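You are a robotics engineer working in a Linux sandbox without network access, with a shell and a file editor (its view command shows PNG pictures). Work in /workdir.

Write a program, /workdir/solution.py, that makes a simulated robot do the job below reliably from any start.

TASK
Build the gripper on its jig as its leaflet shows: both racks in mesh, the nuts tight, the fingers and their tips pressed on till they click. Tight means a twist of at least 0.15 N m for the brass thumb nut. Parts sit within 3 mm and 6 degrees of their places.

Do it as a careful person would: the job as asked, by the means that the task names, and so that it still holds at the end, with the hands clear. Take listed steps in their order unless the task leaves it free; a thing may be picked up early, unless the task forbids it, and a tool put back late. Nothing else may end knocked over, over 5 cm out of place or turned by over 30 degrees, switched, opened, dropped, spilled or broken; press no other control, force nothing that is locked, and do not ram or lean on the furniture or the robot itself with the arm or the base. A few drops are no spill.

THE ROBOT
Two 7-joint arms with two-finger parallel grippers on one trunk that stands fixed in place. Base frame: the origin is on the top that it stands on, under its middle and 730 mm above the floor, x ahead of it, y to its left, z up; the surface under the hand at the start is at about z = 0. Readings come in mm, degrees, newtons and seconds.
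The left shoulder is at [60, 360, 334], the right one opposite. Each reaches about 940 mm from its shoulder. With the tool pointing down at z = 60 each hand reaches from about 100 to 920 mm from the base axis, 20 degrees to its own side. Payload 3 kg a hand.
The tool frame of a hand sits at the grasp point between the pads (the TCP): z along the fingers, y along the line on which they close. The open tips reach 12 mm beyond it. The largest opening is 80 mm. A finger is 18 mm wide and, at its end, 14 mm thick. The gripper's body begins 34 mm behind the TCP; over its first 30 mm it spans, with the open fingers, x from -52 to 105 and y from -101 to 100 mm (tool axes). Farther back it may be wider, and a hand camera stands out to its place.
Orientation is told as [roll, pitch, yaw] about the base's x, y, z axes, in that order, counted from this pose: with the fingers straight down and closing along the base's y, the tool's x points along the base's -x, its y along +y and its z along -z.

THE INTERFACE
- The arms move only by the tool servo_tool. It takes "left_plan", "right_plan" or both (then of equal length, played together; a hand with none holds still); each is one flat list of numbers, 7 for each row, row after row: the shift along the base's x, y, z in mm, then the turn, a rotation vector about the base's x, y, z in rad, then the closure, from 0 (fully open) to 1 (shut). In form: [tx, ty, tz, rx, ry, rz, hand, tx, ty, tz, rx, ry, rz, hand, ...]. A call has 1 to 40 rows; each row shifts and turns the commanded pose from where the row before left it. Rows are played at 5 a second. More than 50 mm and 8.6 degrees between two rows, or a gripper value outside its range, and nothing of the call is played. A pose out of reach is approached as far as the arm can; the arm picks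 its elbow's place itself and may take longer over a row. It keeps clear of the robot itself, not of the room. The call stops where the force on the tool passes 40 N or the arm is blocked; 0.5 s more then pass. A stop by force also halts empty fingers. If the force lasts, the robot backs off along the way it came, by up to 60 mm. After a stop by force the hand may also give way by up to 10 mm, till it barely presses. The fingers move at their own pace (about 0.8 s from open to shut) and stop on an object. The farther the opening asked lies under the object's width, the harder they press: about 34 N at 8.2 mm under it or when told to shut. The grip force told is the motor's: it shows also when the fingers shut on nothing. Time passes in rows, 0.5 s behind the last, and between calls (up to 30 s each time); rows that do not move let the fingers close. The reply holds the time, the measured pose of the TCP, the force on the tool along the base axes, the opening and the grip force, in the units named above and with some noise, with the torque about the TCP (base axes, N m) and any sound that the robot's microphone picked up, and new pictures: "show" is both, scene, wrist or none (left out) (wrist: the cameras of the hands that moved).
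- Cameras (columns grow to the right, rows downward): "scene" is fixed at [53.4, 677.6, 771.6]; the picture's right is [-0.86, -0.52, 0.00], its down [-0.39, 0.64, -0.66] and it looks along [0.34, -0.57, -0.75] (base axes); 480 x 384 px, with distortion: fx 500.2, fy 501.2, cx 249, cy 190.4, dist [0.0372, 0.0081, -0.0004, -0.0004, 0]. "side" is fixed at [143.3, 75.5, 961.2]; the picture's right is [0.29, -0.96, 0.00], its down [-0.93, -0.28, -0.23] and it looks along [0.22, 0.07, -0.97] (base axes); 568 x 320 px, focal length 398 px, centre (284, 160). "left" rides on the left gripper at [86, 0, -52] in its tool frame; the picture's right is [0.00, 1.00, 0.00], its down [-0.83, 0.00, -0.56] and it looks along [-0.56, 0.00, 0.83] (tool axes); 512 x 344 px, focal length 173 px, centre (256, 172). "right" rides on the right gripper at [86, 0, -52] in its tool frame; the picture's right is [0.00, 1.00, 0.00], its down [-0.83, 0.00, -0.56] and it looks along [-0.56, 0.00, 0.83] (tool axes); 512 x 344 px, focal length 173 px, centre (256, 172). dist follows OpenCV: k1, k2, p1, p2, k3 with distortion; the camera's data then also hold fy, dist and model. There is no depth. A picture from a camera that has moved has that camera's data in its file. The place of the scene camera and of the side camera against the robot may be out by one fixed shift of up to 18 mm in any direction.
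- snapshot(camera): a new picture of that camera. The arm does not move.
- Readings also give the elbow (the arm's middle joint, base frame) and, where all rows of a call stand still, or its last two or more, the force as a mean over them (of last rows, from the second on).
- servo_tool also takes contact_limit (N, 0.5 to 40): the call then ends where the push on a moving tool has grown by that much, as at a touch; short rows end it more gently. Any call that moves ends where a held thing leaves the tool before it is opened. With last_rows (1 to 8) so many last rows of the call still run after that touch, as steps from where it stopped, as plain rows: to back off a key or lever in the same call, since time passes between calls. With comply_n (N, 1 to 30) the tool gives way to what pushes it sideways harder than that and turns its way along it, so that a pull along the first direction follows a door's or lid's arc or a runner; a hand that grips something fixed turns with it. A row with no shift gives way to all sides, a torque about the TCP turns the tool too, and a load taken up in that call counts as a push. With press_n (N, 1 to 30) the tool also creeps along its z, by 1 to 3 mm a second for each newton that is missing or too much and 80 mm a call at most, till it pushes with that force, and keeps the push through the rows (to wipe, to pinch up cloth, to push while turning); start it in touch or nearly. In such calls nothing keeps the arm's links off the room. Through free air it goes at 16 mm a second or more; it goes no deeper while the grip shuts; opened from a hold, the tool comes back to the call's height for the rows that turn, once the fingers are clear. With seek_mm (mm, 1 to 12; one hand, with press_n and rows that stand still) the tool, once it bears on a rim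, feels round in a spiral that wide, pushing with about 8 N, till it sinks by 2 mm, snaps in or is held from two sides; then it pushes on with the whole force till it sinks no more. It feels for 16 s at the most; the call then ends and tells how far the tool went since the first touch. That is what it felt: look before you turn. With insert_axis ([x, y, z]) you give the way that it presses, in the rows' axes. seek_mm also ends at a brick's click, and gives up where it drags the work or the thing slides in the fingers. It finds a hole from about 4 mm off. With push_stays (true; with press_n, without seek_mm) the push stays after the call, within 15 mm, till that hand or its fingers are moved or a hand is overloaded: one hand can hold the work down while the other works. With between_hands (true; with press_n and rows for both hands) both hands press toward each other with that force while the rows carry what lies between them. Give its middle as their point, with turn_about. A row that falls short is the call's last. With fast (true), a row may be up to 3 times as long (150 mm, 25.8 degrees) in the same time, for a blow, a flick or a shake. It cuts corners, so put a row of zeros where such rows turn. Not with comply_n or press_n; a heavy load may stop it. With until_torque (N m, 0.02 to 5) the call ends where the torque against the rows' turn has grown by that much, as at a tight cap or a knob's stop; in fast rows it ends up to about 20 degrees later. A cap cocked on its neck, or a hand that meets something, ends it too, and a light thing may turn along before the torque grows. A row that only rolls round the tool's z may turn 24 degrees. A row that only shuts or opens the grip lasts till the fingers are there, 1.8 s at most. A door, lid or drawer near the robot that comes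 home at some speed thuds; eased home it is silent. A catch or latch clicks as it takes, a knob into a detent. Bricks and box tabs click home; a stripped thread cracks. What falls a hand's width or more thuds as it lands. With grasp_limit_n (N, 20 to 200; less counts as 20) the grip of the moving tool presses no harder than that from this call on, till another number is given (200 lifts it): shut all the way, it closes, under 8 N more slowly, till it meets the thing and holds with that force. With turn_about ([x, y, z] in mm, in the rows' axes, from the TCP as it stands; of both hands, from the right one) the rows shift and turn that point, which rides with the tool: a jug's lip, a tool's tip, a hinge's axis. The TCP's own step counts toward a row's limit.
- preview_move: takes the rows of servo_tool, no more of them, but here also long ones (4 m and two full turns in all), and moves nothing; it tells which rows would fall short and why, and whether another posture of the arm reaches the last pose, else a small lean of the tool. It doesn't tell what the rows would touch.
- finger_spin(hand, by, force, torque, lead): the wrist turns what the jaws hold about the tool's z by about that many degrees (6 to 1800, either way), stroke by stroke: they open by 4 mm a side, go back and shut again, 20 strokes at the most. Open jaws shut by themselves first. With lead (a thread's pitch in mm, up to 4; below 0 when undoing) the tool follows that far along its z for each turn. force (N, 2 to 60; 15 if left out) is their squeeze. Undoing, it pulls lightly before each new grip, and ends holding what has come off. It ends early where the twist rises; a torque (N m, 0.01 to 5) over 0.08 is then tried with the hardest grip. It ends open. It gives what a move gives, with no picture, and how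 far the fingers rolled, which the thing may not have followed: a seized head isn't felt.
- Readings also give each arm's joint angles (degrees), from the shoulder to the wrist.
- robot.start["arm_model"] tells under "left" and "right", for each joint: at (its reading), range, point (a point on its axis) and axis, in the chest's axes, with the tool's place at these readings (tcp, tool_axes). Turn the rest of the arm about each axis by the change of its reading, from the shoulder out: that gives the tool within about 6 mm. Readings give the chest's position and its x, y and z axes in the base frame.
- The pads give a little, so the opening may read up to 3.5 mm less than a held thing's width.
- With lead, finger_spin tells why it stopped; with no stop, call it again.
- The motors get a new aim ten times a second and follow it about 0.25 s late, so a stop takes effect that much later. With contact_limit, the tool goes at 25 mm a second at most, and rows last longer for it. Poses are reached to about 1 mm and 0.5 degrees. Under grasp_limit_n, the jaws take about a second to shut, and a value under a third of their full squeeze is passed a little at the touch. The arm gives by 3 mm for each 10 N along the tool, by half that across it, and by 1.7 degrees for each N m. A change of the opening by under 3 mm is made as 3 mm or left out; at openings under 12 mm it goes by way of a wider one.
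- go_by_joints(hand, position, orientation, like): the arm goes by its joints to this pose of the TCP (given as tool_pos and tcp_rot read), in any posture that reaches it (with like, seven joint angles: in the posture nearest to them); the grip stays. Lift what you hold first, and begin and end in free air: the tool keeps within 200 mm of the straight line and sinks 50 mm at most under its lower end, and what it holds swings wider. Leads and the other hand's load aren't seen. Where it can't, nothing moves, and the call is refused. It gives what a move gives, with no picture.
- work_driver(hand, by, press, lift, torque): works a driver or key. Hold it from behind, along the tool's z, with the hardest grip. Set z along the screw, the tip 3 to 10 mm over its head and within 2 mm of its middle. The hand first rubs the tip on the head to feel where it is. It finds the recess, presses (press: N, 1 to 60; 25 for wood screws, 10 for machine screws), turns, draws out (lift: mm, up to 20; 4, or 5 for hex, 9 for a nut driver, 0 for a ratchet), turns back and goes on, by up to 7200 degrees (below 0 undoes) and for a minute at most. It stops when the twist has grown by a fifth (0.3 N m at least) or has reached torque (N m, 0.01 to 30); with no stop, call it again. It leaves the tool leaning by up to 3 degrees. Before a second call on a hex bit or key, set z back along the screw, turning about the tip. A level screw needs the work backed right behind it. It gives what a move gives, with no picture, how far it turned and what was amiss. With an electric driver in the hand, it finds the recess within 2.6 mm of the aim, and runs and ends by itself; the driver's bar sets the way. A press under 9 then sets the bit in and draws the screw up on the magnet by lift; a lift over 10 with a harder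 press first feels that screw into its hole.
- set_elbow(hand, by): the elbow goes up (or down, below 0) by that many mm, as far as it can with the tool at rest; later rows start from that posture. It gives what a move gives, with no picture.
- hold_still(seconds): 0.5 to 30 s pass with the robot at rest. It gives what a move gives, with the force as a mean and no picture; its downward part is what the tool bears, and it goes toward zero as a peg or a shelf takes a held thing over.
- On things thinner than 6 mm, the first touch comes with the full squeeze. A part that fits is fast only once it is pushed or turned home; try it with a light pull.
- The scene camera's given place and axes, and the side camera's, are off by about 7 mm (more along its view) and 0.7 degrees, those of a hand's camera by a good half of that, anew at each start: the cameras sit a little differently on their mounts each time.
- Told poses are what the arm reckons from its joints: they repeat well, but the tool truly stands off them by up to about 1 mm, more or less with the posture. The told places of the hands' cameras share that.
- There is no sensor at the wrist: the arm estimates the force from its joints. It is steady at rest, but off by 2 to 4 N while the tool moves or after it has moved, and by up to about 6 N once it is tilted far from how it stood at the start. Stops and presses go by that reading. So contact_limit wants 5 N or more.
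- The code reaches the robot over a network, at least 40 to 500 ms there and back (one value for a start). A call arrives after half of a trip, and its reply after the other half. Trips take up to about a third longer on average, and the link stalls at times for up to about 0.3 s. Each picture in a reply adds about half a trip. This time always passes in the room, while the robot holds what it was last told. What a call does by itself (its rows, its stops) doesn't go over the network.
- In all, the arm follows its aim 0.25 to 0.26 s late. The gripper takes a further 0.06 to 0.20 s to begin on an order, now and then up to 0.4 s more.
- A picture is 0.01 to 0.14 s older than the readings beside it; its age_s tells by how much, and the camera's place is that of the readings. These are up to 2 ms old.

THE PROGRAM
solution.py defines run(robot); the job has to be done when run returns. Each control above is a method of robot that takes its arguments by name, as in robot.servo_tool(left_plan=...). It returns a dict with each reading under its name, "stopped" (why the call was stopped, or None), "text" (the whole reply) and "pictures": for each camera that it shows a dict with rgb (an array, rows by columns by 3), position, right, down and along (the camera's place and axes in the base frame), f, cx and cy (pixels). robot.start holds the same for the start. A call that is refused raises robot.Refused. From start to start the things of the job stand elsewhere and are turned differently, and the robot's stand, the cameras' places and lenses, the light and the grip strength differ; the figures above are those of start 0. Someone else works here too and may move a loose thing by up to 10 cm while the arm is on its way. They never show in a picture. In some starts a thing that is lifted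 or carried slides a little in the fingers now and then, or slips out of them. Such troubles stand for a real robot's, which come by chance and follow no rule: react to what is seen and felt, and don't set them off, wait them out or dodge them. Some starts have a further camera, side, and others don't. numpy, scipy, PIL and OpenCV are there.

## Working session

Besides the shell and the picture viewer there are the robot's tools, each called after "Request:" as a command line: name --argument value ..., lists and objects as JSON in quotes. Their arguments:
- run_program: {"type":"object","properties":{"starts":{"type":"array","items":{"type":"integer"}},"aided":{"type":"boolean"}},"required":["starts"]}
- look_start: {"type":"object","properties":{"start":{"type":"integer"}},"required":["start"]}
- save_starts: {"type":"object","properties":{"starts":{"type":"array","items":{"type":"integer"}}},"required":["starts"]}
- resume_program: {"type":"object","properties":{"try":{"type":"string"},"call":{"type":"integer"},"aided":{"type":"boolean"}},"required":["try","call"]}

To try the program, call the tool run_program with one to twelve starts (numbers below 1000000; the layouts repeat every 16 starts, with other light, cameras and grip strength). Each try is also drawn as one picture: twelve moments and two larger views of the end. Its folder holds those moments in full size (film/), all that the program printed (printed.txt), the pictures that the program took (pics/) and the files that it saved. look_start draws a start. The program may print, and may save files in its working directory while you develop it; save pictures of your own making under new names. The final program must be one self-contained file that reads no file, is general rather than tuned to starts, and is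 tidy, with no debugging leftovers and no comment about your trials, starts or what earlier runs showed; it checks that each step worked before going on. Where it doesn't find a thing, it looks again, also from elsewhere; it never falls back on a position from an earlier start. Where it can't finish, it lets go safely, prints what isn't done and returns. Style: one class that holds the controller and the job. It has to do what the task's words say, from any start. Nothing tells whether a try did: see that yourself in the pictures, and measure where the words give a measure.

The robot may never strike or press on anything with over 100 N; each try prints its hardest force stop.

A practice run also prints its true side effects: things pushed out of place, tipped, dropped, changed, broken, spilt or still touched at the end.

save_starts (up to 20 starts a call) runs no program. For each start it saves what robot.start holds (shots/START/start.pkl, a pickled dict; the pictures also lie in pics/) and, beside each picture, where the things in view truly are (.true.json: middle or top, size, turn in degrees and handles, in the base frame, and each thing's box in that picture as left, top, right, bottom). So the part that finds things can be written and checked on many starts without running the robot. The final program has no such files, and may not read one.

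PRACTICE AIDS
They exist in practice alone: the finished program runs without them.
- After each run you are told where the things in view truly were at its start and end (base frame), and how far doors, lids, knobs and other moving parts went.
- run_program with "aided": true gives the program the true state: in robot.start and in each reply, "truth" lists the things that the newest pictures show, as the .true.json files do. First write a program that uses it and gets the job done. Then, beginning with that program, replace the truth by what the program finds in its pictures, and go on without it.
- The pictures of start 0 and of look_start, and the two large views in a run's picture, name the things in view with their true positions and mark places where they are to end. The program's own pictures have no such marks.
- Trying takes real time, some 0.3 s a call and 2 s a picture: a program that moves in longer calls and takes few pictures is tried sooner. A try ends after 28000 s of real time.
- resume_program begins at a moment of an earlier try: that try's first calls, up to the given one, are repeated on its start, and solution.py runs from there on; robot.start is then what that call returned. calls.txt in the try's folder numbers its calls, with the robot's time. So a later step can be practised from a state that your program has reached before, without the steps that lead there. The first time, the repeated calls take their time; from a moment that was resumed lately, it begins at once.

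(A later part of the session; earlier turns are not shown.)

```bash
cd /workdir/dev; sed -n 250,470p f_job.py
```

```text
                if self.takes(part, make_relief(self.finished(self.heights(part), count))).min() == np.inf:
                    yield part

    # ------------------------------------------------------------ fitting

    def refit_assembly(self, views, seat=None):
        """Fits all that is built as one, and then the seat of the next part by itself."""
        pull = stiffness([1.5, 1.5, 1.5, 0.3, 0.3, 0.5])
        self.move_assembly(fit_pose(self.assembly(), self.jig_as_seen[self.hand], views, pull, (3, 2, 1.5, 1.5))[0])
        if seat and seat is not self.built['jig']:
            seat.pose, _ = fit_seated(seat, seat.pose, views, self.things(seat))

    def tool_over(self, place, height):
        return place @ shift(0, 0, height) @ inverse(self.held.pose)

    def height_over(self, place):
        return (inverse(place) @ self.tool() @ self.held.pose)[2, 3]

    def sink(self, place, height, step):
        """Lowers the held part along its seat's axis to that height. Tells whether it touched before."""
        goal = shift(*place[:3, 2] * min(height - self.height_over(place), -0.1)) @ self.aim
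        return bool(self.play(line(self.aim, goal, step), contact_limit=6))

    def push(self, place, force, **options):
        self.play([], 10, press_n=force, insert_axis=(-place[:3, 2]).tolist(), **options)

    def line_up(self, seat, offset, views):
        """Brings the held part just over its place, going by the pictures. Returns that place."""
        entry = self.held.part.kind.entry
        self.refit_held(views[-1])
        self.refit_assembly(views, seat)
        self.move(self.tool_over(seat.pose @ offset, entry + 20), 10)
        if self.sink(seat.pose @ offset, entry + 5, 3):
            raise Trouble('the %s met something over its place' % self.held.part.kind.name)
        self.play([], 2)
        views = [views[0], self.look()]
        self.refit_held(views[-1])
        self.refit_assembly(views, seat)
        self.settle(self.tool_over(seat.pose @ offset, entry + 5))
        return seat.pose @ offset

    def insert(self, place):
        """Lets the held part down into its place, feeling for the way in where it catches. Tells whether it is in."""
        kind, self.clicked = self.held.part.kind, False
        deep = 8.2 if kind.name == 'nut' else kind.entry - 5 if kind.press else 1.8
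        if not any(self.sink(place, height, step) for height, step in ((kind.entry - 3, 1.2), (3, 2.5), (-3.5, 1.2))):
            return self.clicked
        for force, width in ((8, 3), (12, 4)):
            if self.height_over(place) > deep:
                self.push(place, force, seek_mm=width)
        if self.height_over(place) > deep:
            return False
        for force in (kind.press, 30) * bool(kind.press):
            if not self.clicked:
                self.push(place, force)
        return self.clicked or not kind.press

    def roll_to(self, angle, **options):
        """Turns the hand about its own axis till its last joint stands at that angle from its middle."""
        arm = self.arms[self.hand]
        now = self.reading[self.hand + '_joint angles'][6] - np.degrees(arm.low[6] + arm.high[6]) / 2
        by = angle - now * np.sign(arm.axes[6] @ arm.tool[:3, 2])
        count = int(abs(by) / 23) + 1
        return self.play([self.aim @ turn(EZ, by * (i + 1) / count) for i in range(count)], 1, **options)

    def tighten(self, nut, place):
        """Runs the nut down its stud, and on till the pads have slipped on it for some strokes. Tells whether it is tight."""
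        point, hard = np.r_[nut.pose[:2, 3], place[2, 3] + 21.7], 0
        for stroke in range(20):
            self.set_opening(27)
            self.roll_to(-STROKE / 2)
            upright = pose(point, Rotation.align_vectors([-place[:3, 2]], [self.aim[:3, 2]])[0].as_matrix() @ self.aim[:3, :3])
            if self.play(line(self.aim, upright, 4), contact_limit=8):
                raise Trouble('the fingers met something over the nut')
            self.settle(upright)
            self.set_opening(0)
            if self.opening() < 15:
                break
            hard = hard + 1 if self.roll_to(STROKE / 2, until_torque=TIGHT) else 0
            if hard:
                self.roll_to(STROKE / 2)
            if hard >= 4 and stroke >= 10:
                break
        self.set_opening(27)
        self.roll_to(0)
        self.move(raised(self.aim, 30), 10)
        return hard > 0

    def fit(self, name, seat, offset, twins):
        """Fits the held part on its seat and lets go. False if the arm can't get there or the part won't go in."""
        part = self.held.part
        for twin in [*twins, *twins][:3]:
            views = self.approach(self.tool_over(seat.pose @ offset @ twin, 0), part.kind.entry + 20)
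            if views and self.insert(self.line_up(seat, offset @ twin, views)):
                if part.kind.name == 'nut':
                    self.roll_to(STROKE / 2)
                self.release()
                if part.kind.name == 'nut' and not self.tighten(part, seat.pose @ offset):
                    self.remarks.append('the %s may not be tight' % name)
                self.confirm(part, seat, offset)
                self.built[name] = self.loose.pop([other is part for other in self.loose].index(True))
                return True
            if views:
                self.back_out(part.kind.entry + 10)
        return False

    def confirm(self, part, seat, offset):
        """Looks whether a part that was just let go sits on its seat, also from elsewhere. Raises Trouble if not."""
        views, heights = [], np.arange(0, part.kind.entry + 3, 3)
        around = self.look_at(apply(seat.pose @ offset, part.body.middle), [(bearing, 40, 150) for bearing in (180, 270, 90)])
        for view in chain([self.look()], around):
            views.append(view)
            self.refit_assembly(views, seat)
            goal = seat.pose @ offset
            part.pose, agreed = fit_seated(part, goal, views, self.things(part), heights if len(views) > 1 else (0,))
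            error = difference(np.eye(4), inverse(goal) @ part.pose)
            if agreed > 0.45 and np.linalg.norm(error[int(part.kind.play[0] > 1):3]) < 2.5:
                return
        if agreed < 0.35:
            self.lose(part, goal[:3, 3])
        elif abs(error[2]) < 2:
            return
        raise Trouble("the %s doesn't sit in its place" % part.kind.name)

    def centre_jaws(self):
        """Measures where the racks have slid to, and draws one back by pinching its tip. Done when both are in place."""
        jig = self.built['jig']
        views = list(self.look_at(apply(jig.pose, (0, 0, 100)), [(180, 15, 170), (180, 45, 150)])) or [self.look()]
        self.refit_assembly(views)
        places, errors = self.places(), {}
        for side in ('first', 'second'):
            jaw = [self.built[side + name] for name in (' rack', ' finger', ' tip')]
            rack = places[side + ' rack']
            group = [(part.body, inverse(rack) @ places[side + name]) for part, name in zip(jaw, (' rack', ' finger', ' tip'))]
            pull, hiders = stiffness([3, 0.3, 0.1, 2, 0.1, 0.3], rack[:3, :3]), self.things(*jaw)
            p, _ = max((fit_pose(group, rack @ shift(x, 0, 0), views, pull, hiders=hiders, sway=0.15) for x in range(-9, 10, 3)),
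                       key=lambda fit: fit[1])
            for part, (_, offset) in zip(jaw, group):
                part.pose = p @ offset
            errors[side] = (inverse(rack) @ p)[0, 3]
        side = max(errors, key=lambda side: abs(errors[side]))
        if abs(errors[side]) < 1.9:
            return True
        self.closure = 1 - (22 + 2 * abs(errors[side])) / 80
        for a in (90, -90):
            tool = places[side + ' tip'] @ shift(0, 0, 15) @ turn(EZ, a) @ DOWN
            if self.travel(raised(tool, 30), [tool]):
                self.settle(raised(tool, 30))
                if not self.lower(30, 3):
                    self.set_opening(14)
                self.set_opening(24)
                self.back_out()
                return False
        self.use(next(hand for hand in SIDES if hand != self.hand))
        return False

    # ------------------------------------------------------------ the job

    def persist(self, work, tries):
        """Does the work till it tells that it is done. After a trouble the hand backs out and is emptied."""
        for _ in range(tries):
            try:
                if self.held:
                    self.set_down()
                if self.lost_at is not None:
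                    self.find_again()
                if work():
                    return True
            except (Trouble, self.robot.Refused) as trouble:
                print('Trying again: %s.' % trouble)
                self.back_out()
        return False

    def back_out(self, height=30):
        self.aim = self.tool()
        with suppress(Trouble):
            self.play(line(self.aim, raised(self.aim, height), 10), 2)

    def make_room(self):
        """Moves aside a part that the assembly would hem in. Done when there is none that can be moved."""
        return not any(self.move_aside(part) for part in self.hemmed_in())

    def work_on(self, name, kind, seat, offset):
        """Brings a part of the kind a move nearer to its place. Done when it sits there."""
        if all(part.pose is None for part in self.loose if part.kind is kind):
            self.find_again()
        placed = [part for part in self.loose if part.pose is not None]
        parts = sorted((part for part in placed if part.kind is kind), key=lambda part: part.demerits.max() > 2.5)
        for part in parts:
            self.study(part)
            for plan in self.plans(part, self.built[seat].pose @ offset):
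                if self.take(part, plan):
                    if self.fit(name, self.built[seat], offset, plan.twins):
                        return True
                    self.set_down(plan.spots)
                    return False
        for part, other in product(parts, placed):
            if 0 < np.linalg.norm(other.pose[:2, 3] - part.pose[:2, 3]) < 150:
                with_it, without = (self.takes(part, make_relief(self.heights(*gone))) for gone in ([part], [part, other]))
                if np.isfinite(without).sum() > np.isfinite(with_it).sum() and self.move_aside(other):
                    return False
        raise Trouble('no way to take a %s' % kind.name if parts else 'no %s was found' % kind.name)

    def build(self):
        try:
            self.survey()
            self.persist(self.make_room, 6)
            if all(self.persist(lambda: self.work_on(*step), 12) for step in self.steps):
                if not self.persist(self.centre_jaws, 5):
                    self.remarks.append('the racks may have slid from their places')
        except (Trouble, self.robot.Refused) as trouble:
            print('Giving up: %s.' % trouble)
        self.persist(lambda: self.park() or True, 2)
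        self.remarks += ["the %s isn't fitted" % name for name, *_ in self.steps if name not in self.built]
        print('Not done: %s.' % '; '.join(self.remarks) if self.remarks else 'The gripper is built.')

def run(robot):
    GripperBuilder(robot).build()
```

```bash
cd /workdir/dev; cat c_vision.py c_search.py; cat x_debug.py
```

```text
# ---------------------------------------------------------------- pictures

def told_place(picture):
    u, _, vt = np.linalg.svd(np.array([picture['right'], picture['down'], picture['along']], float).T)
    return pose(picture['position'], u @ vt)


def make_view(picture, mount, tool, opening):
    """A hand camera's picture, with the hand's own fingers as things that hide the rest."""
    told, rgb = told_place(picture), np.asarray(picture['rgb'])
    hiders = [(JAW, tool @ turn(EZ, a) @ shift(0, opening / 2, 0)) for a in (0, 180)] + [(PALM, tool)]
    return SimpleNamespace(told=told, camera=told @ mount, tool=tool, f=float(picture['f']), rgb=rgb, hiders=hiders,
                           centre=np.array([picture['cx'], picture['cy']]) - 0.5,
                           image=cv2.GaussianBlur(np.sqrt(rgb.astype(np.float32) + 4), (0, 0), 0.5))


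def project(view, points):
    local = apply(inverse(view.camera), points)
    return local[..., :2] / np.maximum(local[..., 2:], 1e-3) * view.f + view.centre


def in_picture(view, pixels, border=4):
    size = np.array(view.rgb.shape[1::-1]) - 1
    return np.all((pixels > border) & (pixels < size - border), axis=-1)


def unhidden(view, points, hiders):
    eye = view.camera[:3, 3]
    seen = np.ones(len(points), bool)
    for b, p in hiders:
        rays = points - eye
        to_middle = apply(p, b.middle) - eye
        near = seen & (np.linalg.norm(np.cross(unit(rays), to_middle), axis=1) < b.radius)
        if near.any():
            hit = first_hit(b, apply(inverse(p), eye), rays[near] @ p[:3, :3])
            seen[near] = hit > 1 - 0.7 / np.linalg.norm(rays[near], axis=1)
    return seen


def visible_edges(b, p, view, hiders):
    """Points on the body's edges that the view shows: in space, in the picture, and the edge's normal there."""
    points, tangents = outline_of_rounds(b, apply(inverse(p), view.camera[:3, 3]))
    points, tangents = apply(p, np.r_[b.points, points]), np.r_[b.tangents, tangents] @ p[:3, :3].T
    pixels = project(view, points)
    keep = in_picture(view, pixels) & (np.abs(np.sum(unit(points - view.camera[:3, 3]) * tangents, axis=1)) < 0.96)
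    keep[keep] = unhidden(view, points[keep], [*view.hiders, *hiders])
    along = unit(project(view, points[keep] + 0.5 * tangents[keep]) - pixels[keep])
    return points[keep], pixels[keep], along[:, ::-1] * [-1, 1]


def sample(image, pixels, method=cv2.INTER_LINEAR):
    pixels = np.asarray(pixels, np.float32)
    return cv2.remap(image, pixels[..., 0], pixels[..., 1], method, borderMode=cv2.BORDER_REPLICATE)


def find_edges(view, pixels, normals, window):
    """For each pixel, how far along its normal the likeliest edge lies, and how clear that edge is (0 to 1)."""
    steps = np.arange(-window - 1, window + 1.01, 0.5)
    line = pixels[:, None] + steps[:, None] * normals[:, None]
    side = 0.8 * normals[:, None, ::-1] * [1, -1]
    left, middle, right = (sample(view.image, line + k * side, cv2.INTER_CUBIC) for k in (-1, 0, 1))
    profile = (left + middle + right) / 3
    slope = np.linalg.norm(profile[:, 2:] - profile[:, :-2], axis=2)
    askew = np.linalg.norm(left - right, axis=2)[:, 2:-2] / 1.6
    before, here, after = slope[:, :-2], slope[:, 1:-1], slope[:, 2:]
    clarity = np.clip((here - 1.2 * askew - 0.12) / 0.6, 0, 1) * (here >= after) * (here > before)
    merit = clarity * np.minimum(here, 3) ** 0.3 * np.exp(-0.5 * (steps[2:-2] / (0.6 * window)) ** 2)
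    at = np.arange(len(pixels)), merit.argmax(1)
    bend = np.minimum(before[at] - 2 * here[at] + after[at], -1e-6)
    return steps[2:-2][at[1]] + np.clip(0.25 * (before[at] - after[at]) / bend, -0.25, 0.25), clarity[at]


def edge_equations(group, p, view, window, hiders=()):
    """Rows that tie a step of a group's pose, and one of the camera's mount, to the offsets of the edges found."""
    bodies = [(b, p @ offset) for b, offset in group]
    points, pixels, normals = map(np.concatenate, zip(*(visible_edges(*one, view, [*bodies, *hiders]) for one in bodies)))
    if not len(points):
        return np.zeros((0, 12)), np.zeros(0), np.zeros(0)
    local = apply(inverse(view.camera), points)
    inner = np.c_[normals, -np.sum(normals * local[:, :2], axis=1) / local[:, 2]] * view.f / local[:, 2:]
    outer = inner @ view.camera[:3, :3].T
    rows = np.c_[outer, np.cross(points - p[:3, 3], outer), -inner, -np.cross(local, inner)]
    return (rows, *find_edges(view, pixels, normals, window))


def robust_step(equations, pull, offset, window, sway=0.35):
    """Least squares over views that each may stand `sway` mm off, with a prior `pull` towards `offset`."""
    step, slack = np.zeros(len(pull)), [np.zeros(3)] * len(equations)
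    for _ in range(5):
        normal, side, parts = pull.copy(), pull @ offset, []
        for (rows, offsets, clarity), s in zip(equations, slack):
            rows, moves = rows[:, :len(pull)], rows[:, :3]
            weight = 2 * clarity / (1 + ((offsets - rows @ step - moves @ s) / (0.27 * window)) ** 2)
            own = np.linalg.inv(moves.T @ (moves * weight[:, None]) + np.eye(3) / sway ** 2)
            shared, own_side = rows.T @ (moves * weight[:, None]), moves.T @ (weight * offsets)
            normal += rows.T @ (rows * weight[:, None]) - shared @ own @ shared.T
            side += rows.T @ (weight * offsets) - shared @ own @ own_side
            parts.append((own, shared, own_side))
        step = np.linalg.solve(normal, side)
        slack = [own @ (own_side - shared.T @ step) for own, shared, own_side in parts]
    return step


def agreement(equations, within=0.9):
    """The share of a body's visible edges that the pictures bear out."""
    found = np.concatenate([np.minimum(2 * clarity, 1) * (np.abs(offsets) < within) for _, offsets, clarity in equations])
    return found.sum() / (len(found) + 6)


def stiffness(spread, axes=np.eye(3)):
    """A prior for a pose step from its spreads along and about the given axes (mm, degrees)."""
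    frame = np.kron(np.eye(2), axes)
    return frame @ np.diag(np.r_[spread[:3], np.radians(spread[3:])] ** -2.0) @ frame.T


def fit_pose(group, start, views, pull, windows=(4, 3, 2, 1.5, 1.5), hiders=(), sway=0.3):
    """The pose near `start` at which the edges of a group of bodies lie on those of the pictures, and their agreement."""
    p = start
    for window in windows:
        equations = [edge_equations(group, p, view, window, hiders) for view in views]
        p = nudged(p, robust_step(equations, pull, difference(p, start), window, sway))
    return p, agreement([edge_equations(group, p, view, 1.5, hiders) for view in views])


def fit_mount(group, start, views, mount):
    """Fits a group's pose and the way the camera sits on the hand together. Returns both, and their agreement."""
    p, pull = start, block_diag(stiffness([8, 8, 1.5, 0.3, 0.3, 4]), stiffness([3, 3, 7, 0.4, 0.4, 0.4]))
    for window in (8, 6, 4, 3, 2, 1.5, 1.5, 1.5):
        for view in views:
            view.camera = view.told @ mount
        equations = [edge_equations(group, p, view, window) for view in views]
        step = robust_step(equations, pull, np.r_[difference(p, start), difference(mount, np.eye(4))], window)
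        p, mount = nudged(p, step[:6]), mount @ nudged(np.eye(4), step[6:])
    return p, mount, agreement(equations)


# ---------------------------------------------------------------- finding things on the green mat

LAYERS = np.arange(3.0, 64, 6)
COLOURS = ('any', 'red', 'orange', 'brass', 'dark', 'grey', 'cream')


def ramp(x, low, high):
    return np.clip((x - low) / (high - low), 0, 1)


def widened(heights, by):
    size = 2 * round(by / CELL) + 1
    return cv2.dilate(heights, cv2.getStructuringElement(cv2.MORPH_ELLIPSE, (size, size)))


def classify(view):
    """For each pixel: whether it shows the room at all, and how well it fits each of COLOURS ('any': not the mat)."""
    rgb = view.rgb.astype(np.float32) + 4
    green = (rgb[..., 1] > 1.12 * rgb[..., 0]) & (rgb[..., 1] > 1.02 * rgb[..., 2])
    red, light, blue = np.moveaxis(np.log(rgb / np.median(rgb[green] if green.any() else rgb[0], axis=0)), -1, 0)
    warm, cool = red - light, blue - light
    solid = np.maximum(ramp(np.hypot(warm - np.clip(0.2 * light, 0, 0.1), cool), 0.1, 0.2), ramp(light, -1.2, -1.6))
    plain = solid * ramp(warm, 0.7, 0.5) * ramp(cool, -0.2, -0.05)
    rows, columns = np.mgrid[2:rgb.shape[0]:4, 2:rgb.shape[1]:4]
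    far = apply(view.camera, np.c_[(np.c_[columns.ravel(), rows.ravel()] - view.centre) / view.f, np.ones(rows.size)] * 500)
    seen = cv2.erode(unhidden(view, far, view.hiders).reshape(rows.shape).astype(np.float32), np.ones((3, 3)))
    return np.dstack([solid, ramp(warm, 0.5, 0.8) * ramp(cool, -0.25, -0.05), ramp(warm, 0.6, 0.85) * ramp(cool, -0.05, -0.25),
                      ramp(warm, 0.95, 0.7) * ramp(cool, -0.1, -0.3), plain * ramp(light, 0.2, -0.3),
                      plain * ramp(light, -0.7, -0.1), plain * ramp(light, -0.8, -0.3) * ramp(cool - 0.4 * warm, 0.05, -0.03),
                      cv2.resize(seen, rgb.shape[1::-1], interpolation=cv2.INTER_NEAREST)]).astype(np.float32)


def make_volume(views, low, high):
    """What the views tell about the space over a piece of the bench: which of it is filled, and in what colour."""
    corner = MAP_CORNER + CELL * ((np.array(low, float) - MAP_CORNER) // CELL)
    shape = ((high - corner) // CELL).astype(int)
    spots = corner + CELL * (np.moveaxis(np.indices(shape), 0, -1) + 0.5)
    sums = np.zeros((len(LAYERS), *shape, len(COLOURS) + 1), np.float32)
    for view in views:
        classes = classify(view)
        classes[..., :-1] *= classes[..., -1:]
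        for layer, z in zip(sums, LAYERS):
            pixels = project(view, np.dstack([spots, np.full(shape, z)]))
            layer += sample(classes, np.clip(pixels, -9, 999)) * in_picture(view, pixels, 1)[..., None]
    count = sums[..., -1]
    filled = 1 - np.clip((count - sums[..., 0]) / np.maximum(0.3 * count, 0.9), 0, 1)
    shares = np.moveaxis(sums[..., :-1] / np.maximum(count, 0.5)[..., None], -1, 0)
    return SimpleNamespace(corner=corner, spots=spots, filled=filled, count=count, colour=dict(zip(COLOURS, filled * shares)))


def make_template(b, rest, coloured=None, spacing=2.5):
    """Points of the layers that the resting body's coloured piece fills, and points that would be seen to be empty."""
    hull = apply(rest, b.hull)
    across = [np.arange(a - 7, z + 7, spacing) for a, z in zip(hull.min(0)[:2], hull.max(0)[:2])]
    points = np.stack(np.meshgrid(*across, LAYERS[LAYERS < hull[:, 2].max() + 12]), axis=-1).reshape(-1, 3)
    local = apply(inverse(rest), points)
    depth = depth_outside(b, local)
    eyes = apply(inverse(rest), [(0, 0, 300), (170, 0, 280), (-170, 0, 280), (0, 170, 280), (0, -170, 280)])
    missed = sum(np.isinf(first_hit(b, eye, local - eye)) for eye in eyes)
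    chosen = [points[mask] for mask in (depth_outside(coloured or b, local) < -0.6, (depth > 1.5) & (depth < 7) & (missed >= 2))]
    return [some[np.random.default_rng(0).permutation(len(some))[:260]] for some in chosen]


def match(volume, template, colour, turns, spots):
    """How well the template fits at each of the spots when turned by each of the turns."""
    inside = volume.colour[colour]
    outside = (volume.filled + inside) / 2
    scores = np.zeros((len(turns), len(spots)), np.float32)
    for values, points, sign in ((inside, template[0], 1), (outside, template[1], -1)):
        for score, p in zip(scores, turns):
            cells = ((spots[:, None] + apply(p, points)[:, :2] - volume.corner) * (1 / CELL)).astype(np.int32)
            cells = np.clip(cells, 0, np.array(values.shape[1:]) - 1)
            score += sign * values[np.searchsorted(LAYERS, points[:, 2] - 1), cells[..., 0], cells[..., 1]].mean(1)
    return scores


def search(volume, template, colour, span, most):
    """The best few places for a template, well apart, as (score, pose)."""
    middle = template[0].mean(0) * [1, 1, 0]
    template = [points - middle for points in template]
    radius = np.linalg.norm(template[0][:, :2], axis=1).mean()
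    layers = np.searchsorted(LAYERS, template[0][:, 2] - 1)
    likely = np.tensordot(np.bincount(layers, minlength=len(LAYERS)) / len(layers), volume.colour[colour], 1)
    stride = int(np.clip(radius / 7, 1, 4))
    likely = cv2.GaussianBlur(likely, (0, 0), 0.4 * radius / CELL)[::stride, ::stride]
    spots = volume.spots[::stride, ::stride][likely > 0.2]
    spots = spots[np.argsort(-likely[likely > 0.2])[:6000]]
    turns = [turn(EZ, a) for a in np.arange(0, span, 12)]
    scores = match(volume, template, colour, turns, spots)
    found = []
    while len(found) < most and scores.size and scores.max() > 0.05:
        i, j = np.unravel_index(scores.argmax(), scores.shape)
        near = spots[j] + np.mgrid[-2:3, -2:3].reshape(2, -1).T * 0.6 * stride
        finer = [turn(EZ, a) @ turns[i] for a in ((0, -3, 3, -6, 6) if len(turns) > 1 else (0,))]
        fine = match(volume, template, colour, finer, near)
        k, n = np.unravel_index(fine.argmax(), fine.shape)
        found.append((fine.max(), shift(*near[n], 0) @ finer[k] @ shift(*-middle)))
        scores[:, np.linalg.norm(spots - spots[j], axis=1) < 1.5 * radius + 5] = 0
    return found


def find_leaflet(volume, views):
    """The pose of the leaflet's stand, from the edge on which its sloping face meets the mat."""
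    points = np.stack(np.meshgrid(np.arange(-19, 20, 2.0), np.arange(-232, 233, 8.0), LAYERS[0]), axis=-1).reshape(-1, 3)
    under = (points[:, 0] > 0) & (np.abs(points[:, 1]) < 210)
    fits = [fit_pose(LEAFLET.alone, place @ turn(EZ, a), views, stiffness([8, 20, 1, 0.3, 0.3, 3]), (6, 4, 3, 2), sway=1)
            for _, place in search(volume, [points[under], points[~under]], 'any', 1, 1) for a in (0, -2.5, 2.5)]
    return max(fits, key=lambda fit: fit[1])[0] if fits else None


def strange_heights(volume, known):
    """Heights of the small things on the mat that aren't on the map of known ones. Tape counts for nothing."""
    tape = cv2.morphologyEx(np.uint8(volume.colour['brass'][0] > 0.4), cv2.MORPH_OPEN, np.ones((25, 1)))
    strange = (volume.filled[0] > 0.5) & (widened(tape, 6) == 0) & (widened(known, 8) == 0)
    _, labels, boxes, _ = cv2.connectedComponentsWithStats(cv2.morphologyEx(np.uint8(strange), cv2.MORPH_OPEN, np.ones((5, 5))))
    small = (boxes[:, 2:4].max(1) * CELL < 150)[labels] & (labels > 0)
    return small * np.minimum(6 * np.cumprod(volume.filled > 0.5, axis=0).sum(0), 30)


def face_shade(view, p, hiders):
    """How bright the mouth of a fingertip's socket looks against its rim, if it lies at p; None if out of sight."""
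    mouth = [(x, y, 0) for x in (-2, 0, 2) for y in (-6, -3, 0, 3, 6)]
    rim = [(x, y, 0) for x in (-2, 0, 2) for y in (-10.9, 10.9)] + [(x, y, 0) for x in (-5.6, 5.6) for y in (-6, 0, 6)]
    points = apply(p, mouth + rim)
    pixels = project(view, points)
    if unit(p[:3, 3] - view.camera[:3, 3]) @ p[:3, 2] < 0.45 or not in_picture(view, pixels).all():
        return None
    if not unhidden(view, points, [*view.hiders, *hiders]).all():
        return None
    red = sample(view.rgb[..., 0].astype(np.float32), pixels[None])[0] + 4
    return np.median(red[:len(mouth)]) / np.median(red[len(mouth):])


def tooth_turn(views, p):
    """By how many degrees the pinion's teeth are turned against the pose p."""
    angles, radii = np.meshgrid(np.radians(np.arange(0, 360, 2)), (9, 10, 11))
    points = apply(p, np.dstack([radii * np.cos(angles), radii * np.sin(angles), np.full(radii.shape, 5)]))
    waves = 0
    for view in views:
        classes = sample(classify(view), project(view, points))
        waves += np.sum((classes[..., 0] - classes[..., 0].mean()) * classes[..., -1] * np.exp(10j * (angles - np.pi / 10)))
    return np.degrees(np.angle(waves)) / 10


# ================= DEBUG (development only)
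import pickle, time, traceback
np.set_printoptions(precision=1, suppress=True, linewidth=200)
LOG = open('log.txt', 'w')
CENTRE = {'motor': ('gear motor', (0, 0, 31.5)), 'housing': ('motor housing', (0, 0, 17.5)), 'guide': ('rack guide', (0, 0, 7)), 'pinion': ('brass pinion', (0, 0, 12)), 'cover': ('slotted cover', (0, 0, 3)), 'rack': ('toothed rack', (0, 0, 16)), 'nut': ('brass thumb nut', (0, 0, 8)), 'finger': ('gripper finger', (0, -8.8, 31)), 'tip': ('rubber fingertip', (0, 0, 11))}
def log(*a): print(*a, file=LOG, flush=True)
def d6(d): return np.r_[d[:3], np.degrees(d[3:])]
import re
def terse(text):
    lines = [l for l in text.split('\n') if l and not l.startswith(('left_', 'right_', 'chest', 'clock', 'Pictures', 'pictures', 'left joints', 'right joints', 'stops so far', '  left', '  right', 'truth'))]
    t = re.sub(r"(left|right) joints allow a turn[^\]]*\]|stops so far: \d+, the hardest at \d+ N|; the commanded[^\n]*", '', ' '.join(lines))
    return t.replace('the force on the tool changed by as much as was asked', 'touch').replace(' (left hand)', '').replace(' (right hand)', '').strip()
class Spy:
    def __init__(s, robot): s.r, s.start, s.Refused, s.n, s.truth, s.B = robot, robot.start, robot.Refused, 0, None, None
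    def __getattr__(s, name):
        def call(**k):
            s.n += 1
            r = getattr(s.r, name)(**k)
            if r.get('truth'): s.truth = r['truth']
            opts = {a: b for a, b in k.items() if 'plan' not in a and a not in ('insert_axis', 'hand', 'contact_limit')}
            extra = terse(r['text'])
            if name == 'preview_move':
                if 'fall short' in r['text']: log(f'   #{s.n} preview', r['text'][:110].replace('\n', ' '))
            elif name != 'snapshot' and (opts or extra) and not (extra.endswith('touch') and not opts):
                h = s.B.hand
                log(f'   #{s.n}', *opts.values(), 'z', r[h + '_tool_pos'][2], 'F', r[h + '_ft_force'], 'w', r[h + '_gripper_width'], '|', extra[:300])
            return r
        return call
G = GripperBuilder
def wrap(name, after):
    f = getattr(G, name)
    def g(self, *a, **k):
        before = {'held': self.held.pose.copy() if self.held else None, 'jig': self.built['jig'].pose.copy() if self.built else None, 'p': [getattr(x, 'pose', None) for x in a if isinstance(x, SimpleNamespace)]}
        r = f(self, *a, **k); after(self, r, before, *a, **k); return r
    setattr(G, name, g)
def vs_truth(B, kind, p):
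    T = [t for t in B.robot.truth or [] if t['name'] == CENTRE[kind.name][0]]
    if not T or p is None: return ''
    c = apply(p, CENTRE[kind.name][1]); t = min(T, key=lambda t: np.linalg.norm(c - t['centre']))
    return f"est-true {c - t['centre']} yaw {np.degrees(np.arctan2(p[1, 0], p[0, 0])):.1f}/{t['yaw']} tilt {np.degrees(np.arccos(p[2, 2].clip(-1, 1))):.1f}/{t['tilt']}"
NV = [0]
def dump(B, v, *_):
    v.n = NV[0]; NV[0] += 1
    pickle.dump({'rgb': v.rgb, 'told': v.told, 'camera': v.camera, 'tool': v.tool, 'f': v.f, 'centre': v.centre, 'opening': B.opening(), 'truth': B.robot.truth, 'hand': B.hand,
                 'things': [(getattr(getattr(t, 'kind', None), 'name', 'jig'), t.pose, t in B.built.values() if False else any(t is u for u in B.built.values())) for t in [*B.built.values(), *B.loose] if t.pose is not None],
                 'held': (B.held.part.kind.name, B.held.pose) if B.held else None}, open(f'view_{v.n:03d}.pkl', 'wb'))
wrap('look', dump)
_fit_pose = fit_pose
LAST = [0, 0]
def fit_pose(*a, **k):
    r = _fit_pose(*a, **k); LAST[:] = round(float(r[1]), 2), LAST[0]; return r
_fit_seated = fit_seated
def fit_seated(*a):
    r = _fit_seated(*a); LAST[0] = round(float(r[1]), 2); return r
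wrap('calibrate', lambda B, r, b: log('calibrate', B.hand, d6(difference(np.eye(4), B.mounts[B.hand])), 'jig', d6(difference(turn(EZ, 90), B.built['jig'].pose))))
wrap('survey', lambda B, r, b: log('survey missing', [p.kind.name for p in B.loose if p.pose is None], f'#{B.robot.n}'))
wrap('refit', lambda B, r, b, part, views: log('  refit', part.kind.name, f'v{views[-1].n}', d6(difference(b['p'][0], part.pose)), LAST[0], vs_truth(B, part.kind, part.pose)))
wrap('study', lambda B, r, b, part: b['p'][0] is not part.pose and log('  study', part.kind.name, f'v{NV[0] - 1}', vs_truth(B, part.kind, part.pose)))
wrap('take', lambda B, r, b, part, plan: log('  take', r, plan.hand, 'lean', lean_of(B.tool()).round(), 'w', B.opening(), 'spot', [p[:2, 3].round() for p in plan.spots[:1]], f'#{B.robot.n}'))
wrap('refit_held', lambda B, r, b, view: log('  held', f'v{view.n}', d6(difference(b['held'], B.held.pose)), LAST[1], LAST[0], vs_truth(B, B.held.part.kind, view.tool @ B.held.pose)))
wrap('refit_assembly', lambda B, r, b, views, seat=None: seat and log('  assembly', d6(difference(B.jig_as_seen[B.hand], B.built['jig'].pose)), *(['seat', d6(difference(B.built['jig'].pose @ inverse(b['jig']) @ b['p'][0], seat.pose))] if seat is not B.built['jig'] else []), LAST[0]))
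wrap('sink', lambda B, r, b, place, *a: log('    sink', a, r, 'at', d6(difference(np.eye(4), inverse(place) @ B.tool() @ B.held.pose))))
wrap('push', lambda B, r, b, place, *a, **k: log('    push', a, 'at', d6(difference(np.eye(4), inverse(place) @ B.tool() @ B.held.pose))))
wrap('confirm', lambda B, r, b, part, seat, offset: log('  confirm', f'v{NV[0] - 1}', d6(difference(seat.pose @ offset, part.pose)), LAST[0], vs_truth(B, part.kind, part.pose)))
wrap('work_on', lambda B, r, b, name, *a: r and log('DONE', name, f"#{B.robot.n} t={B.reading['clock']} cpu={time.process_time():.0f}"))
wrap('find_again', lambda B, r, b: log('find_again missing', [p.kind.name for p in B.loose if p.pose is None], f'v{NV[0] - 1} #{B.robot.n}'))
wrap('set_down', lambda B, r, b, *a: log('  set_down', B.tool()[:3, 3].round(), f'#{B.robot.n}'))
wrap('tighten', lambda B, r, b, *a: log('  tighten', r, f'#{B.robot.n}'))
wrap('centre_jaws', lambda B, r, b: log('centre', r, f'v{NV[0] - 1} #{B.robot.n}', [(d6(difference(np.eye(4), inverse(B.places()[n]) @ B.built[n].pose)), vs_truth(B, B.built[n].kind, B.built[n].pose)) for n in ('first rack', 'second rack')]))
_print = print
def print(*a, **k):
    _print(*a, **k)
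    if not k: log('PRINT', *a, f'v{NV[0] - 1}', 'agreed', LAST[0])
_shade = face_shade
def face_shade(*a):
    r = _shade(*a); log('    shade', r); return r
def run(robot):
    spy = Spy(robot); spy.B = B = G(spy)
    try: B.build()
    except Exception: log(traceback.format_exc()); print(traceback.format_exc()[-500:])
```

```bash
cd /workdir; ls runs | tr '\n' ' '; echo; for d in runs/0{12,13,14,15,16,17,18,19,20,21}_*; do [ -f $d/log.txt ] && { echo "== $d: $(grep -c ^DONE $d/log.txt) done"; grep PRINT $d/log.txt | cut -c1-90 | sed 's/PRINT Trying again: //' | awk '{$NF="";$(NF-1)="";print}' | head -8 | tr '\n' '|'; echo; }; done
```

```text
002_start1 003_start0 004_start0 005_start0 006_start6 007_start0 008_start0 009_start0 010_start0 011_start16 012_start17 012_start18 012_start19 012_start20 012_start21 012_start22 012_start23 012_start24 013_start25 013_start26 013_start27 013_start29 014_start18 015_start32 015_start34 015_start36 015_start37 016_start37 017_start37 018_start37 019_start37 020_start32 021_start44 021_start46 021_start47 021_start49 
== runs/014_start18: 10 done

== runs/015_start32: 11 done
the finger lies otherwise than thought. v88  |the tip lies otherwise than thought. v100  |the tip doesn't sit in its place. v109  |the tip doesn't sit in its place. v124  |the tip doesn't sit in its place. v148  |the arm was stopped on its way. v151  |no tip was found. v159  |no tip was found. v167  |
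== runs/015_start34: 4 done
the housing slipped out of the fingers. v32  |a nut is not where it was. v56  |the rack doesn't sit in its place. v68  |the arm was stopped on its way. v85  |the arm was stopped on its way. v90  |the arm was stopped on its way. v95  |the arm was stopped on its way. v100  |the arm was stopped on its way. v105  |
== runs/015_start36: 7 done
the housing slipped out of the fingers. v27  |a guide is not where it was. v39  |a rack is not where it was. v71  |the nut doesn't sit in its place. v96  |a nut is not where it was. v102  |a nut is not where it was. v108  |a nut is not where it was. v114  |a nut is not where it was. v120  |
== runs/015_start37: 8 done
the nut doesn't sit in its place. v83  |no nut was found. v103  |no nut was found. v111  |no nut was found. v119  |no nut was found. v127  |no nut was found. v135  |no nut was found. v143  |no nut was found. v151  |
== runs/016_start37: 0 done

== runs/017_start37: 0 done

== runs/018_start37: 0 done

== runs/019_start37: 0 done

== runs/020_start32: 2 done
PRINT Not done: the racks may have slid from their places. v30  |
== runs/021_start44: 11 done
a guide is not where it was. v33  |the nut slipped out of the fingers. v74  |no way to take a tip. v121  |no way to take a tip. v121  |no way to take a tip. v121  |no way to take a tip. v121  |no way to take a tip. v121  |no way to take a tip. v121  |
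== runs/021_start46: 13 done
PRINT The gripper is built. v119  |
== runs/021_start47: 11 done
the housing has slid in the fingers. v29  |the housing slipped out of the fingers. v29  |the arm was stopped on its way. v111  |the tip has slid in the fingers. v125  |the tip has slid in the fingers. v178  |PRINT Not done: the first tip isn't fitted; the second tip isn't fitted. v194  |
== runs/021_start49: 12 done
the pinion wasn't gripped well. v40  |a pinion is not where it was. v41  |the pinion doesn't sit in its place. v59  |the finger has slid in the fingers. v114  |the tip slipped out of the fingers. v140  |no way to take a tip. v151  |no way to take a tip. v151  |no way to take a tip. v151  |
```

```bash
cd /workdir/dev; cat t6.py; cat mkres.py; cat y2.py; cat x_resume.py; cat sv2.py; cat ed.py; cat base.py
```

```text
from lab import *
import json
exec(open('/workdir/dev/e_motion.py').read()+open('/workdir/dev/f_job.py').read())
def fake(k):
    run=SURV[k]; n=int(run.split('start')[1])%16
    st=pickle.load(open(f'/workdir/shots/{n}/start.pkl','rb')); B=GripperBuilder(SimpleNamespace(start=st,Refused=Trouble))
    vs=LV(run+'/survey',pickle.load(open('mounts.pkl','rb'))[run]); B.find_jig(vs); V=B.bench_volume(vs); B.find_parts(V,vs); B.map_bench(V,vs); return B,vs
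def simulate(B):
    def take(part,plan):
        g=part.kind.grips.tools[plan.grip]; B.hand=list(SIDES)[plan.hand]; B.cur=part,g
        print(f' {part.kind.name[:4]} {B.hand[0]}{lean_of(part.pose@plan.twin@g):.0f}',end=''); return True
    def set_down(spots):
        part,g=B.cur; part.pose=spots[0]; print(f'>{lean_of(spots[0]@g):.0f}@{spots[0][0,3]:.0f},{spots[0][1,3]:.0f}({len(spots)})',end='')
    def fit(name,seat,offset,twins):
        if not len(twins): return False
        part,g=B.cur; part.pose=seat.pose@offset; B.built[name]=B.loose.pop([x is part for x in B.loose].index(True)); print(f'>{lean_of(g):.0f};',end=''); return True
    B.take,B.set_down,B.fit=take,set_down,fit; B.study=lambda p:0; B.back_out=B.find_again=lambda:0
    B.persist(B.make_room,6); print(' |',end='')
    for step in B.steps:
        if not B.persist(lambda:B.work_on(*step),4): print('FAIL',step[0],[p.pose[:2,3].round() for p in B.loose if p.kind is step[1] and p.pose is not None]); break
if __name__=='__main__':
  ims=[]
  for k in map(int,sys.argv[1:]):
    t=time.time(); B,vs=fake(k); print(SURV[k],'missing',[p.kind.name for p in B.loose if p.pose is None],round(time.time()-t,1))
    ims.append(np.ascontiguousarray(cv2.applyColorMap(np.uint8(np.minimum(B.heights()*2.5+30*~B.mat,255)),cv2.COLORMAP_TURBO)[480:50:-1,780:200:-1]))
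    simulate(B); print(f' ({time.time()-t:.0f}s)',flush=True)
  cv2.imwrite('../v/a.png',grid(ims,2))
# mkres.py RUN VIEW experiment.py : solution.py that restores the builder as it was at that view (its next step done if +) and runs experiment(B)
import subprocess,zlib,base64
from t6 import *
from sv2 import load
run,n,exp=sys.argv[1],int(sys.argv[2].rstrip('+')),sys.argv[3]
d=glob.glob(f'/workdir/runs/{run}*')[0]; cache=d+'/ground.pkl'
P=[pickle.load(open(f'{d}/view_{i:03d}.pkl','rb')) for i in range(n+1)]
mounts={p['hand']:inverse(p['told'])@p['camera'] for p in P}
st=pickle.load(open(f"/workdir/shots/{int(d.split('start')[1])%16}/start.pkl",'rb'))
if not os.path.exists(cache):
    B=GripperBuilder(SimpleNamespace(start=st,Refused=Trouble)); vs=[load(run,i) for i in range(8)]
    for v in vs: v.camera=v.told@mounts['left']
    B.find_jig(vs); V=B.bench_volume(vs); B.find_parts(V,vs); B.map_bench(V,vs); pickle.dump((B.ground,B.mat),open(cache,'wb'))
ground,mat=pickle.load(open(cache,'rb'))
mounts={h:m for h,m in mounts.items() if not np.allclose(m,np.eye(4))}
start={k:st[k] for k in st if k not in('pictures','truth')}; start['pictures']={'left':{k:v for k,v in st['pictures']['left'].items() if k!='rgb'}}
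state=dict(start=start,ground=ground,mat=mat,mounts=mounts,things=P[n]['things'],held=P[n]['held'],hand=P[n]['hand'],opening=P[n]['opening'],done=sys.argv[2].endswith('+'))
blob=base64.b64encode(zlib.compress(pickle.dumps(state))).decode()
subprocess.run(['./build.sh','e_motion.py','f_job.py','x_debug.py'])
open('../solution.py','a').write(f"\nBLOB='{blob}'\n"+open('x_resume.py').read()+open(exp).read())
def experiment(B):
    B.survey = lambda: None
    B.make_room = lambda: True
    work = B.work_on
    B.work_on = lambda name, *a: name in B.built or work(name, *a)
    B.build()
import zlib, base64
def run(robot):
    S = pickle.loads(zlib.decompress(base64.b64decode(BLOB)))
    B = G(SimpleNamespace(start=S['start'])); spy = Spy(robot); spy.B = B; B.robot = spy
    B.reading = robot.hold_still(seconds=0.5); B.hand = S['hand']; B.aim = B.tool(); B.closure = 1 - B.opening() / 80
    B.ground, B.mat, B.mounts = S['ground'], S['mat'], S['mounts']
    names = iter(step[0] for step in B.steps)
    for k, p, built in S['things']:
        if k == 'jig': B.built['jig'] = SimpleNamespace(body=JIG, pose=p); B.jig_as_seen = {h: p for h in SIDES}; continue
        part = next(x for x in B.loose if x.kind.name == k and x.pose is None); part.pose = p
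        if built: B.built[next(names)] = B.loose.pop([x is part for x in B.loose].index(True))
    if S['done']:
        part = max(B.loose, key=lambda x: x.pose[2, 3] if x.pose is not None else -1); B.built[next(names)] = B.loose.pop([x is part for x in B.loose].index(True))
    if S['held']:
        part = next(x for x in B.loose if x.kind.name == S['held'][0] and x.pose is None); B.closure = 1.0
        B.held = SimpleNamespace(part=part, pose=S['held'][1], width=S['opening'] + 0.7, opening=S['opening'], source=None, down=EZ)
    try: experiment(B)
    except Exception: log(traceback.format_exc()); print(traceback.format_exc()[-500:])
# sv2.py RUN n[:half] ...   crops of dumped views round the TCP with the program's overlay
from lab import *
KB={'jig':JIG,'motor':MOTOR,'housing':HOUSING,'guide':GUIDE,'pinion':PINION,'rack':RACK,'cover':COVER,'nut':NUT,'finger':FINGER,'tip':TIP}
def load(run,n):
    p=pickle.load(open(glob.glob(f'/workdir/runs/{run}*/view_{n:03d}.pkl')[0],'rb'))
    v=SimpleNamespace(told=p['told'],camera=p['camera'],tool=p['tool'],f=p['f'],rgb=p['rgb'],centre=p['centre'],image=cv2.GaussianBlur(np.sqrt(p['rgb'].astype(np.float32)+4),(0,0),.5),
      hiders=[(JAW,p['tool']@turn(EZ,a)@shift(0,p['opening']/2,0)) for a in (0,180)]+[(PALM,p['tool'])],truth=p['truth'],n=n,held=p['held'],things=p['things'],opening=p['opening'])
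    return v
if __name__=='__main__':
  ims=[]; plain=os.environ.get('PLAIN')
  for a in sys.argv[2:]:
    n,*h=a.split(':'); v=load(sys.argv[1],int(n)); half=float(h[0]) if h else 60; dz=float(h[1]) if len(h)>1 else 25
    items=[] if plain else ([(KB[v.held[0]],v.tool@v.held[1])] if v.held else [])+[(KB[k],p) for k,p,b in v.things if k in os.environ.get("K","").split(",")]
    if half==0: im=cv2.resize(np.ascontiguousarray(v.rgb[...,::-1]),(500,336)); im=cv2.copyMakeBorder(im,82,82,0,0,0)
    else: im=overlay(v,items,apply(v.tool,(0,0,dz)),half,500)
    cv2.putText(im,str(n),(5,20),0,.7,(255,255,255),2); ims.append(im)
  cv2.imwrite('../v/a.png',grid(ims,3))
def sub(f, a, b):
    s = open(f).read()
    assert s.count(a) == 1, (f, s.count(a), a)
    open(f, 'w').write(s.replace(a, b))
def method(f, name, new):
    import re
    s = open(f).read()
    m = re.search(r'^    def %s\(.*?(?=^    def |^    # ---|^def |\Z)' % name, s, re.S | re.M)
    assert m, name
    open(f, 'w').write(s[:m.start()] + (new.strip('\n') + '\n\n' if new else '') + s[m.end():])
def func(f, name, new):
    import re
    s = open(f).read()
    m = re.search(r'^def %s\(.*?(?=^\S|\Z)' % name, s, re.S | re.M)
    assert m, name
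    open(f, 'w').write(s[:m.start()] + (new.strip('\n') + '\n\n\n' if new else '') + s[m.end():])
import numpy as np, cv2, pickle, os, time
from scipy.spatial.transform import Rotation as Rot
R0=np.diag([-1.,1,-1])
def rpy(r,p,y): return Rot.from_euler('xyz',[r,p,y],degrees=True).as_matrix()@R0
class B:
    def __init__(s,robot):
        s.r=robot; s.last=robot.start; s.g={'left':0.,'right':0.}; s.n=0
    def pose(s,h):
        return np.array(s.last[h+'_tool_pos'],float), rpy(*s.last[h+'_tcp_rot'])
    def rows(s,h,p,R,step=45,astep=8,g=None):
        p0,Rc=s.pose(h)
        if R is None: R=Rc
        d=np.array(p,float)-p0; w=Rot.from_matrix(R@Rc.T).as_rotvec()
        n=int(max(1,np.ceil(np.linalg.norm(d)/step),np.ceil(np.degrees(np.linalg.norm(w))/astep)))
        return [list(d/n)+list(w/n)+[s.g[h] if g is None else g] for _ in range(n)]
    def play(s,h,rows,**k):
        for i in range(0,len(rows),40):
            s.last=s.r.servo_tool(**{h+'_plan':[float(x) for r in rows[i:i+40] for x in r]},**k)
            s.g[h]=rows[min(len(rows),i+40)-1][6]
            if s.last['stopped']: print('STOP',s.last['stopped']); break
        return s.last
    def move(s,h,p,R=None,step=45,astep=8,g=None,**k):
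        s.play(h,s.rows(h,p,R,step,astep,g),**k)
        print('move',h,np.round(p,1),'->',s.last[h+'_tool_pos'],s.last[h+'_tcp_rot'],s.last[h+'_ft_force'],s.last['clock'])
        return s.last
    def snap(s,cam,name):
        r=s.r.snapshot(camera=cam); p=r['pictures'][cam]
        pickle.dump(p,open(f'{name}.pkl','wb')); cv2.imwrite(f'{name}.png',p['rgb'][...,::-1]); return p
    def camto(s,h,c,R,**k):
        return s.move(h,np.array(c)-R@np.array([86,0,-52.]),R,**k)
```

```bash
cd /workdir/runs/021_start47; grep -n -A60 "DONE second finger" log.txt | cut -c1-170 | grep -v "^.*preview" | head -70
```

```text
206:DONE second finger #855 t=1282.5 cpu=85
207-   #857 z 157.4 F [0.0, 2.4, 3.1] w 79.5 | heard: pop stopped in row 5: the force on the tool passed its limit at 48 N (the readings are from after the stop)
208-PRINT Trying again: the arm was stopped on its way. v111 agreed 0.84
209-    shade 0.9923257
210-    shade 0.8231343
211-    shade 0.5810913
212-  study tip v115 est-true [  3.1   0.7 -10.5] yaw -26.6/103.0 tilt 94.5/90
213-    shade 1.0981199
214-    shade 0.35516092
215-  study tip v118 est-true [-1.2 -0.7  0.3] yaw -169.8/-19.0 tilt 90.0/90
216-  refit tip v120 [-0.2  0.8  0.1 -0.  -0.  -0.2] 0.82 est-true [-1.4  0.2  0.4] yaw -19.8/-19.0 tilt 90.0/90
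217-  take True 1 lean 15.0 w 23.8 spot [array([246., 104.])] #894
218-  set_down [252.  92.  47.] #901
219-  refit tip v122 [-2.3  2.6 -0.4 -0.  -0.   0.4] 0.81 est-true [-1.3  0.1 -0.9] yaw 136.6/120.0 tilt 90.0/90
220-  take True 1 lean 30.0 w 23.8 spot [] #916
221-  held v124 [ 0.1 -0.3  0.1  0.1  0.  -0.1] 0.43 0.41 est-true [-0.2 -0.5 -1. ] yaw -90.2/-90.0 tilt 3.1/3
222-  assembly [-0.1  0.9  0.7  0.3 -0.4 -0.1] seat [-0.2  0.2 -0.   1.1 -1.9  0.3] 0.37
223-    sink (22, 3) False at [-0.8  0.7 22.1 -0.1 -0.1 -0.1]
224-PRINT Trying again: the tip has slid in the fingers. v125 agreed 0.59
225-  set_down [253. 254.  64.] #934
226-  refit tip v127 [-0.3 -1.3  0.1  0.   0.  -1.1] 0.75 est-true [-0.1 -0.1 -0.4] yaw -72.6/-120.0 tilt 90.0/90
227-  take True 1 lean 30.0 w 23.8 spot [] #949
228-  held v129 [-0.2 -0.1 -0.3 -0.   0.   0. ] 0.48 0.53 est-true [ 0.1 -0.2  0.5] yaw 90.9/-89.0 tilt 4.5/5
229-  assembly [-0.3  1.3  0.5  0.4 -0.2 -0.2] seat [-0.   0.9 -0.   0.8 -1.5  0.1] 0.44
230-    sink (22, 3) False at [-1.2 -2.1 22.5 -0.   0.2  0.6]
231-  held v130 [-0.2 -0.1 -0.3  0.   0.1 -0. ] 0.55 0.58 est-true [-0.3 -0.3  0.8] yaw 90.9/-89.0 tilt 5.9/7
232-  assembly [-0.3  1.2  0.5  0.3 -0.2 -0.1] seat [ 0.   0.4 -0.   0.5 -0.3 -0. ] 0.47
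233-    sink (14, 1.2) True at [ 0.5  0.  21.3 -0.  -0.1 -0. ]
234-   #966 8 3 z 159.3 F [-3.6, 0.6, 7.5] w 24.8 | the right tool went since the first touch: [0.4, 2.7, -0.5]
235-    push (8,) at [ 2.8 -1.1 20.5 -0.3 -0.5 -1. ]
236-   #967 12 4 z 159.3 F [-2.2, 4.1, 7.7] w 24.8 | the right tool went since the first touch: [-0.5, 0.3, -0.1]
237-    push (12,) at [ 3.2 -0.4 20.5 -0.4 -0.2 -0.1]
238-  held v132 [ 0.1 -0.2  0.1  0.1  0.1 -0.1] 0.58 0.56 est-true [-0.4 -0.2  0.8] yaw 90.8/-89.0 tilt 6.0/6
239-  assembly [-0.4  1.   0.9  0.4 -0.2 -0.4] seat [ 0.5 -6.6 -0.2 -0.8 -1.8  0.2] 0.51
240-    sink (22, 3) False at [ 0.1  1.6 21.7  0.4  0.   0.4]
241-  held v133 [-0.1 -0.1 -0.1 -0.   0.   0. ] 0.49 0.47 est-true [-1.  -0.7  0.8] yaw 90.8/-89.0 tilt 7.4/8
242-  assembly [-0.4  1.   0.7  0.3 -0.2 -0.3] seat [ 0.1 -1.5 -0.   1.   0.5  0.2] 0.59
243-    sink (14, 1.2) True at [ 0.3 -0.4 20.7 -0.1 -0.3  0.2]
244-   #984 8 3 z 158.4 F [-2.9, 1.8, 3.6] w 24.8 | the right tool went since the first touch: [0.1, 2.1, -0.2]
245-    push (8,) at [ 2.9 -0.8 20.1 -0.3 -0.4 -1.2]
246-   #985 12 4 z 158.4 F [-3.9, 2.1, 7.1] w 24.8 | the right tool went since the first touch: [-0.3, -0.7, 0.0]
247-    push (12,) at [ 2.3  0.  20.2 -0.2 -0.4  0.8]
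248-  set_down [250. 255.  50.] #994
249-  refit tip v135 [-0.3 -1.5 -0.2  0.  -0.  -0.2] 0.77 est-true [-0.3 -0.1 -0.7] yaw 72.4/-120.0 tilt 90.0/90
250-  take True 1 lean 30.0 w 23.8 spot [] #1009
251-  held v137 [-0.3 -0.4 -0.4  0.1  0.  -0.1] 0.5 0.54 est-true [-0.3  0.1 -0.5] yaw -89.2/-90.0 tilt 7.6/8
252-  assembly [-0.1  1.   0.7  0.2 -0.3 -0.2] seat [ 0.  -2.6 -0.1 -1.3  0.2 -0.4] 0.48
253-    sink (22, 3) False at [ 0.5  1.7 22.6  0.   0.1 -0.1]
254-  held v138 [ 0.2  0.2  0.3 -0.1  0.1  0.1] 0.53 0.39 est-true [-0.7 -0.1  0.3] yaw -89.8/-90.0 tilt 7.2/8
255-  assembly [-0.1  1.   1.2  0.2 -0.3 -0.2] seat [ 0.  -5.1 -0.1 -0.3  0.1  0. ] 0.57
256-    sink (14, 1.2) False at [-0.6 -0.9 13.5 -0.4  0.2  0.2]
257-    sink (3, 2.5) False at [-0.5 -1.   2.4 -0.4  0.3  0.3]
258-    sink (-3.5, 1.2) False at [-0.5 -0.5 -3.2 -0.4  0.2  0.2]
259-  held v140 [-0.   0.1 -0.  -0.   0.1  0. ] 0.53 0.48 est-true [-0.3  0.4 -0.3] yaw -89.4/-90.0 tilt 7.0/7
260-  assembly [-0.2  1.4  0.4  0.3 -0.3 -0.4] seat [-0.1 -7.7 -0.1 -0.1 -0.1  0.1] 0.45
261-    sink (22, 3) False at [ 1.3 -0.2 21.7  0.1 -0.3 -0.1]
262-  held v141 [ 0.3  0.1  0.4 -0.   0.   0. ] 0.52 0.39 est-true [ 0.1 -0.1 -0.3] yaw -89.9/-90.0 tilt 7.2/8
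263-  assembly [-0.3  1.3  0.3  0.2 -0.4 -0.4] seat [ 0.  -2.8 -0.   0.2 -0.2  0.2] 0.51
264-    sink (14, 1.2) False at [-0.  -0.3 13.6 -0.4  0.1  0.1]
265-    sink (3, 2.5) False at [ 0.2 -0.5  2.8 -0.4  0.1 -0. ]
266-    sink (-3.5, 1.2) False at [-0.5 -0.2 -3.1 -0.4  0.1 -0. ]
```

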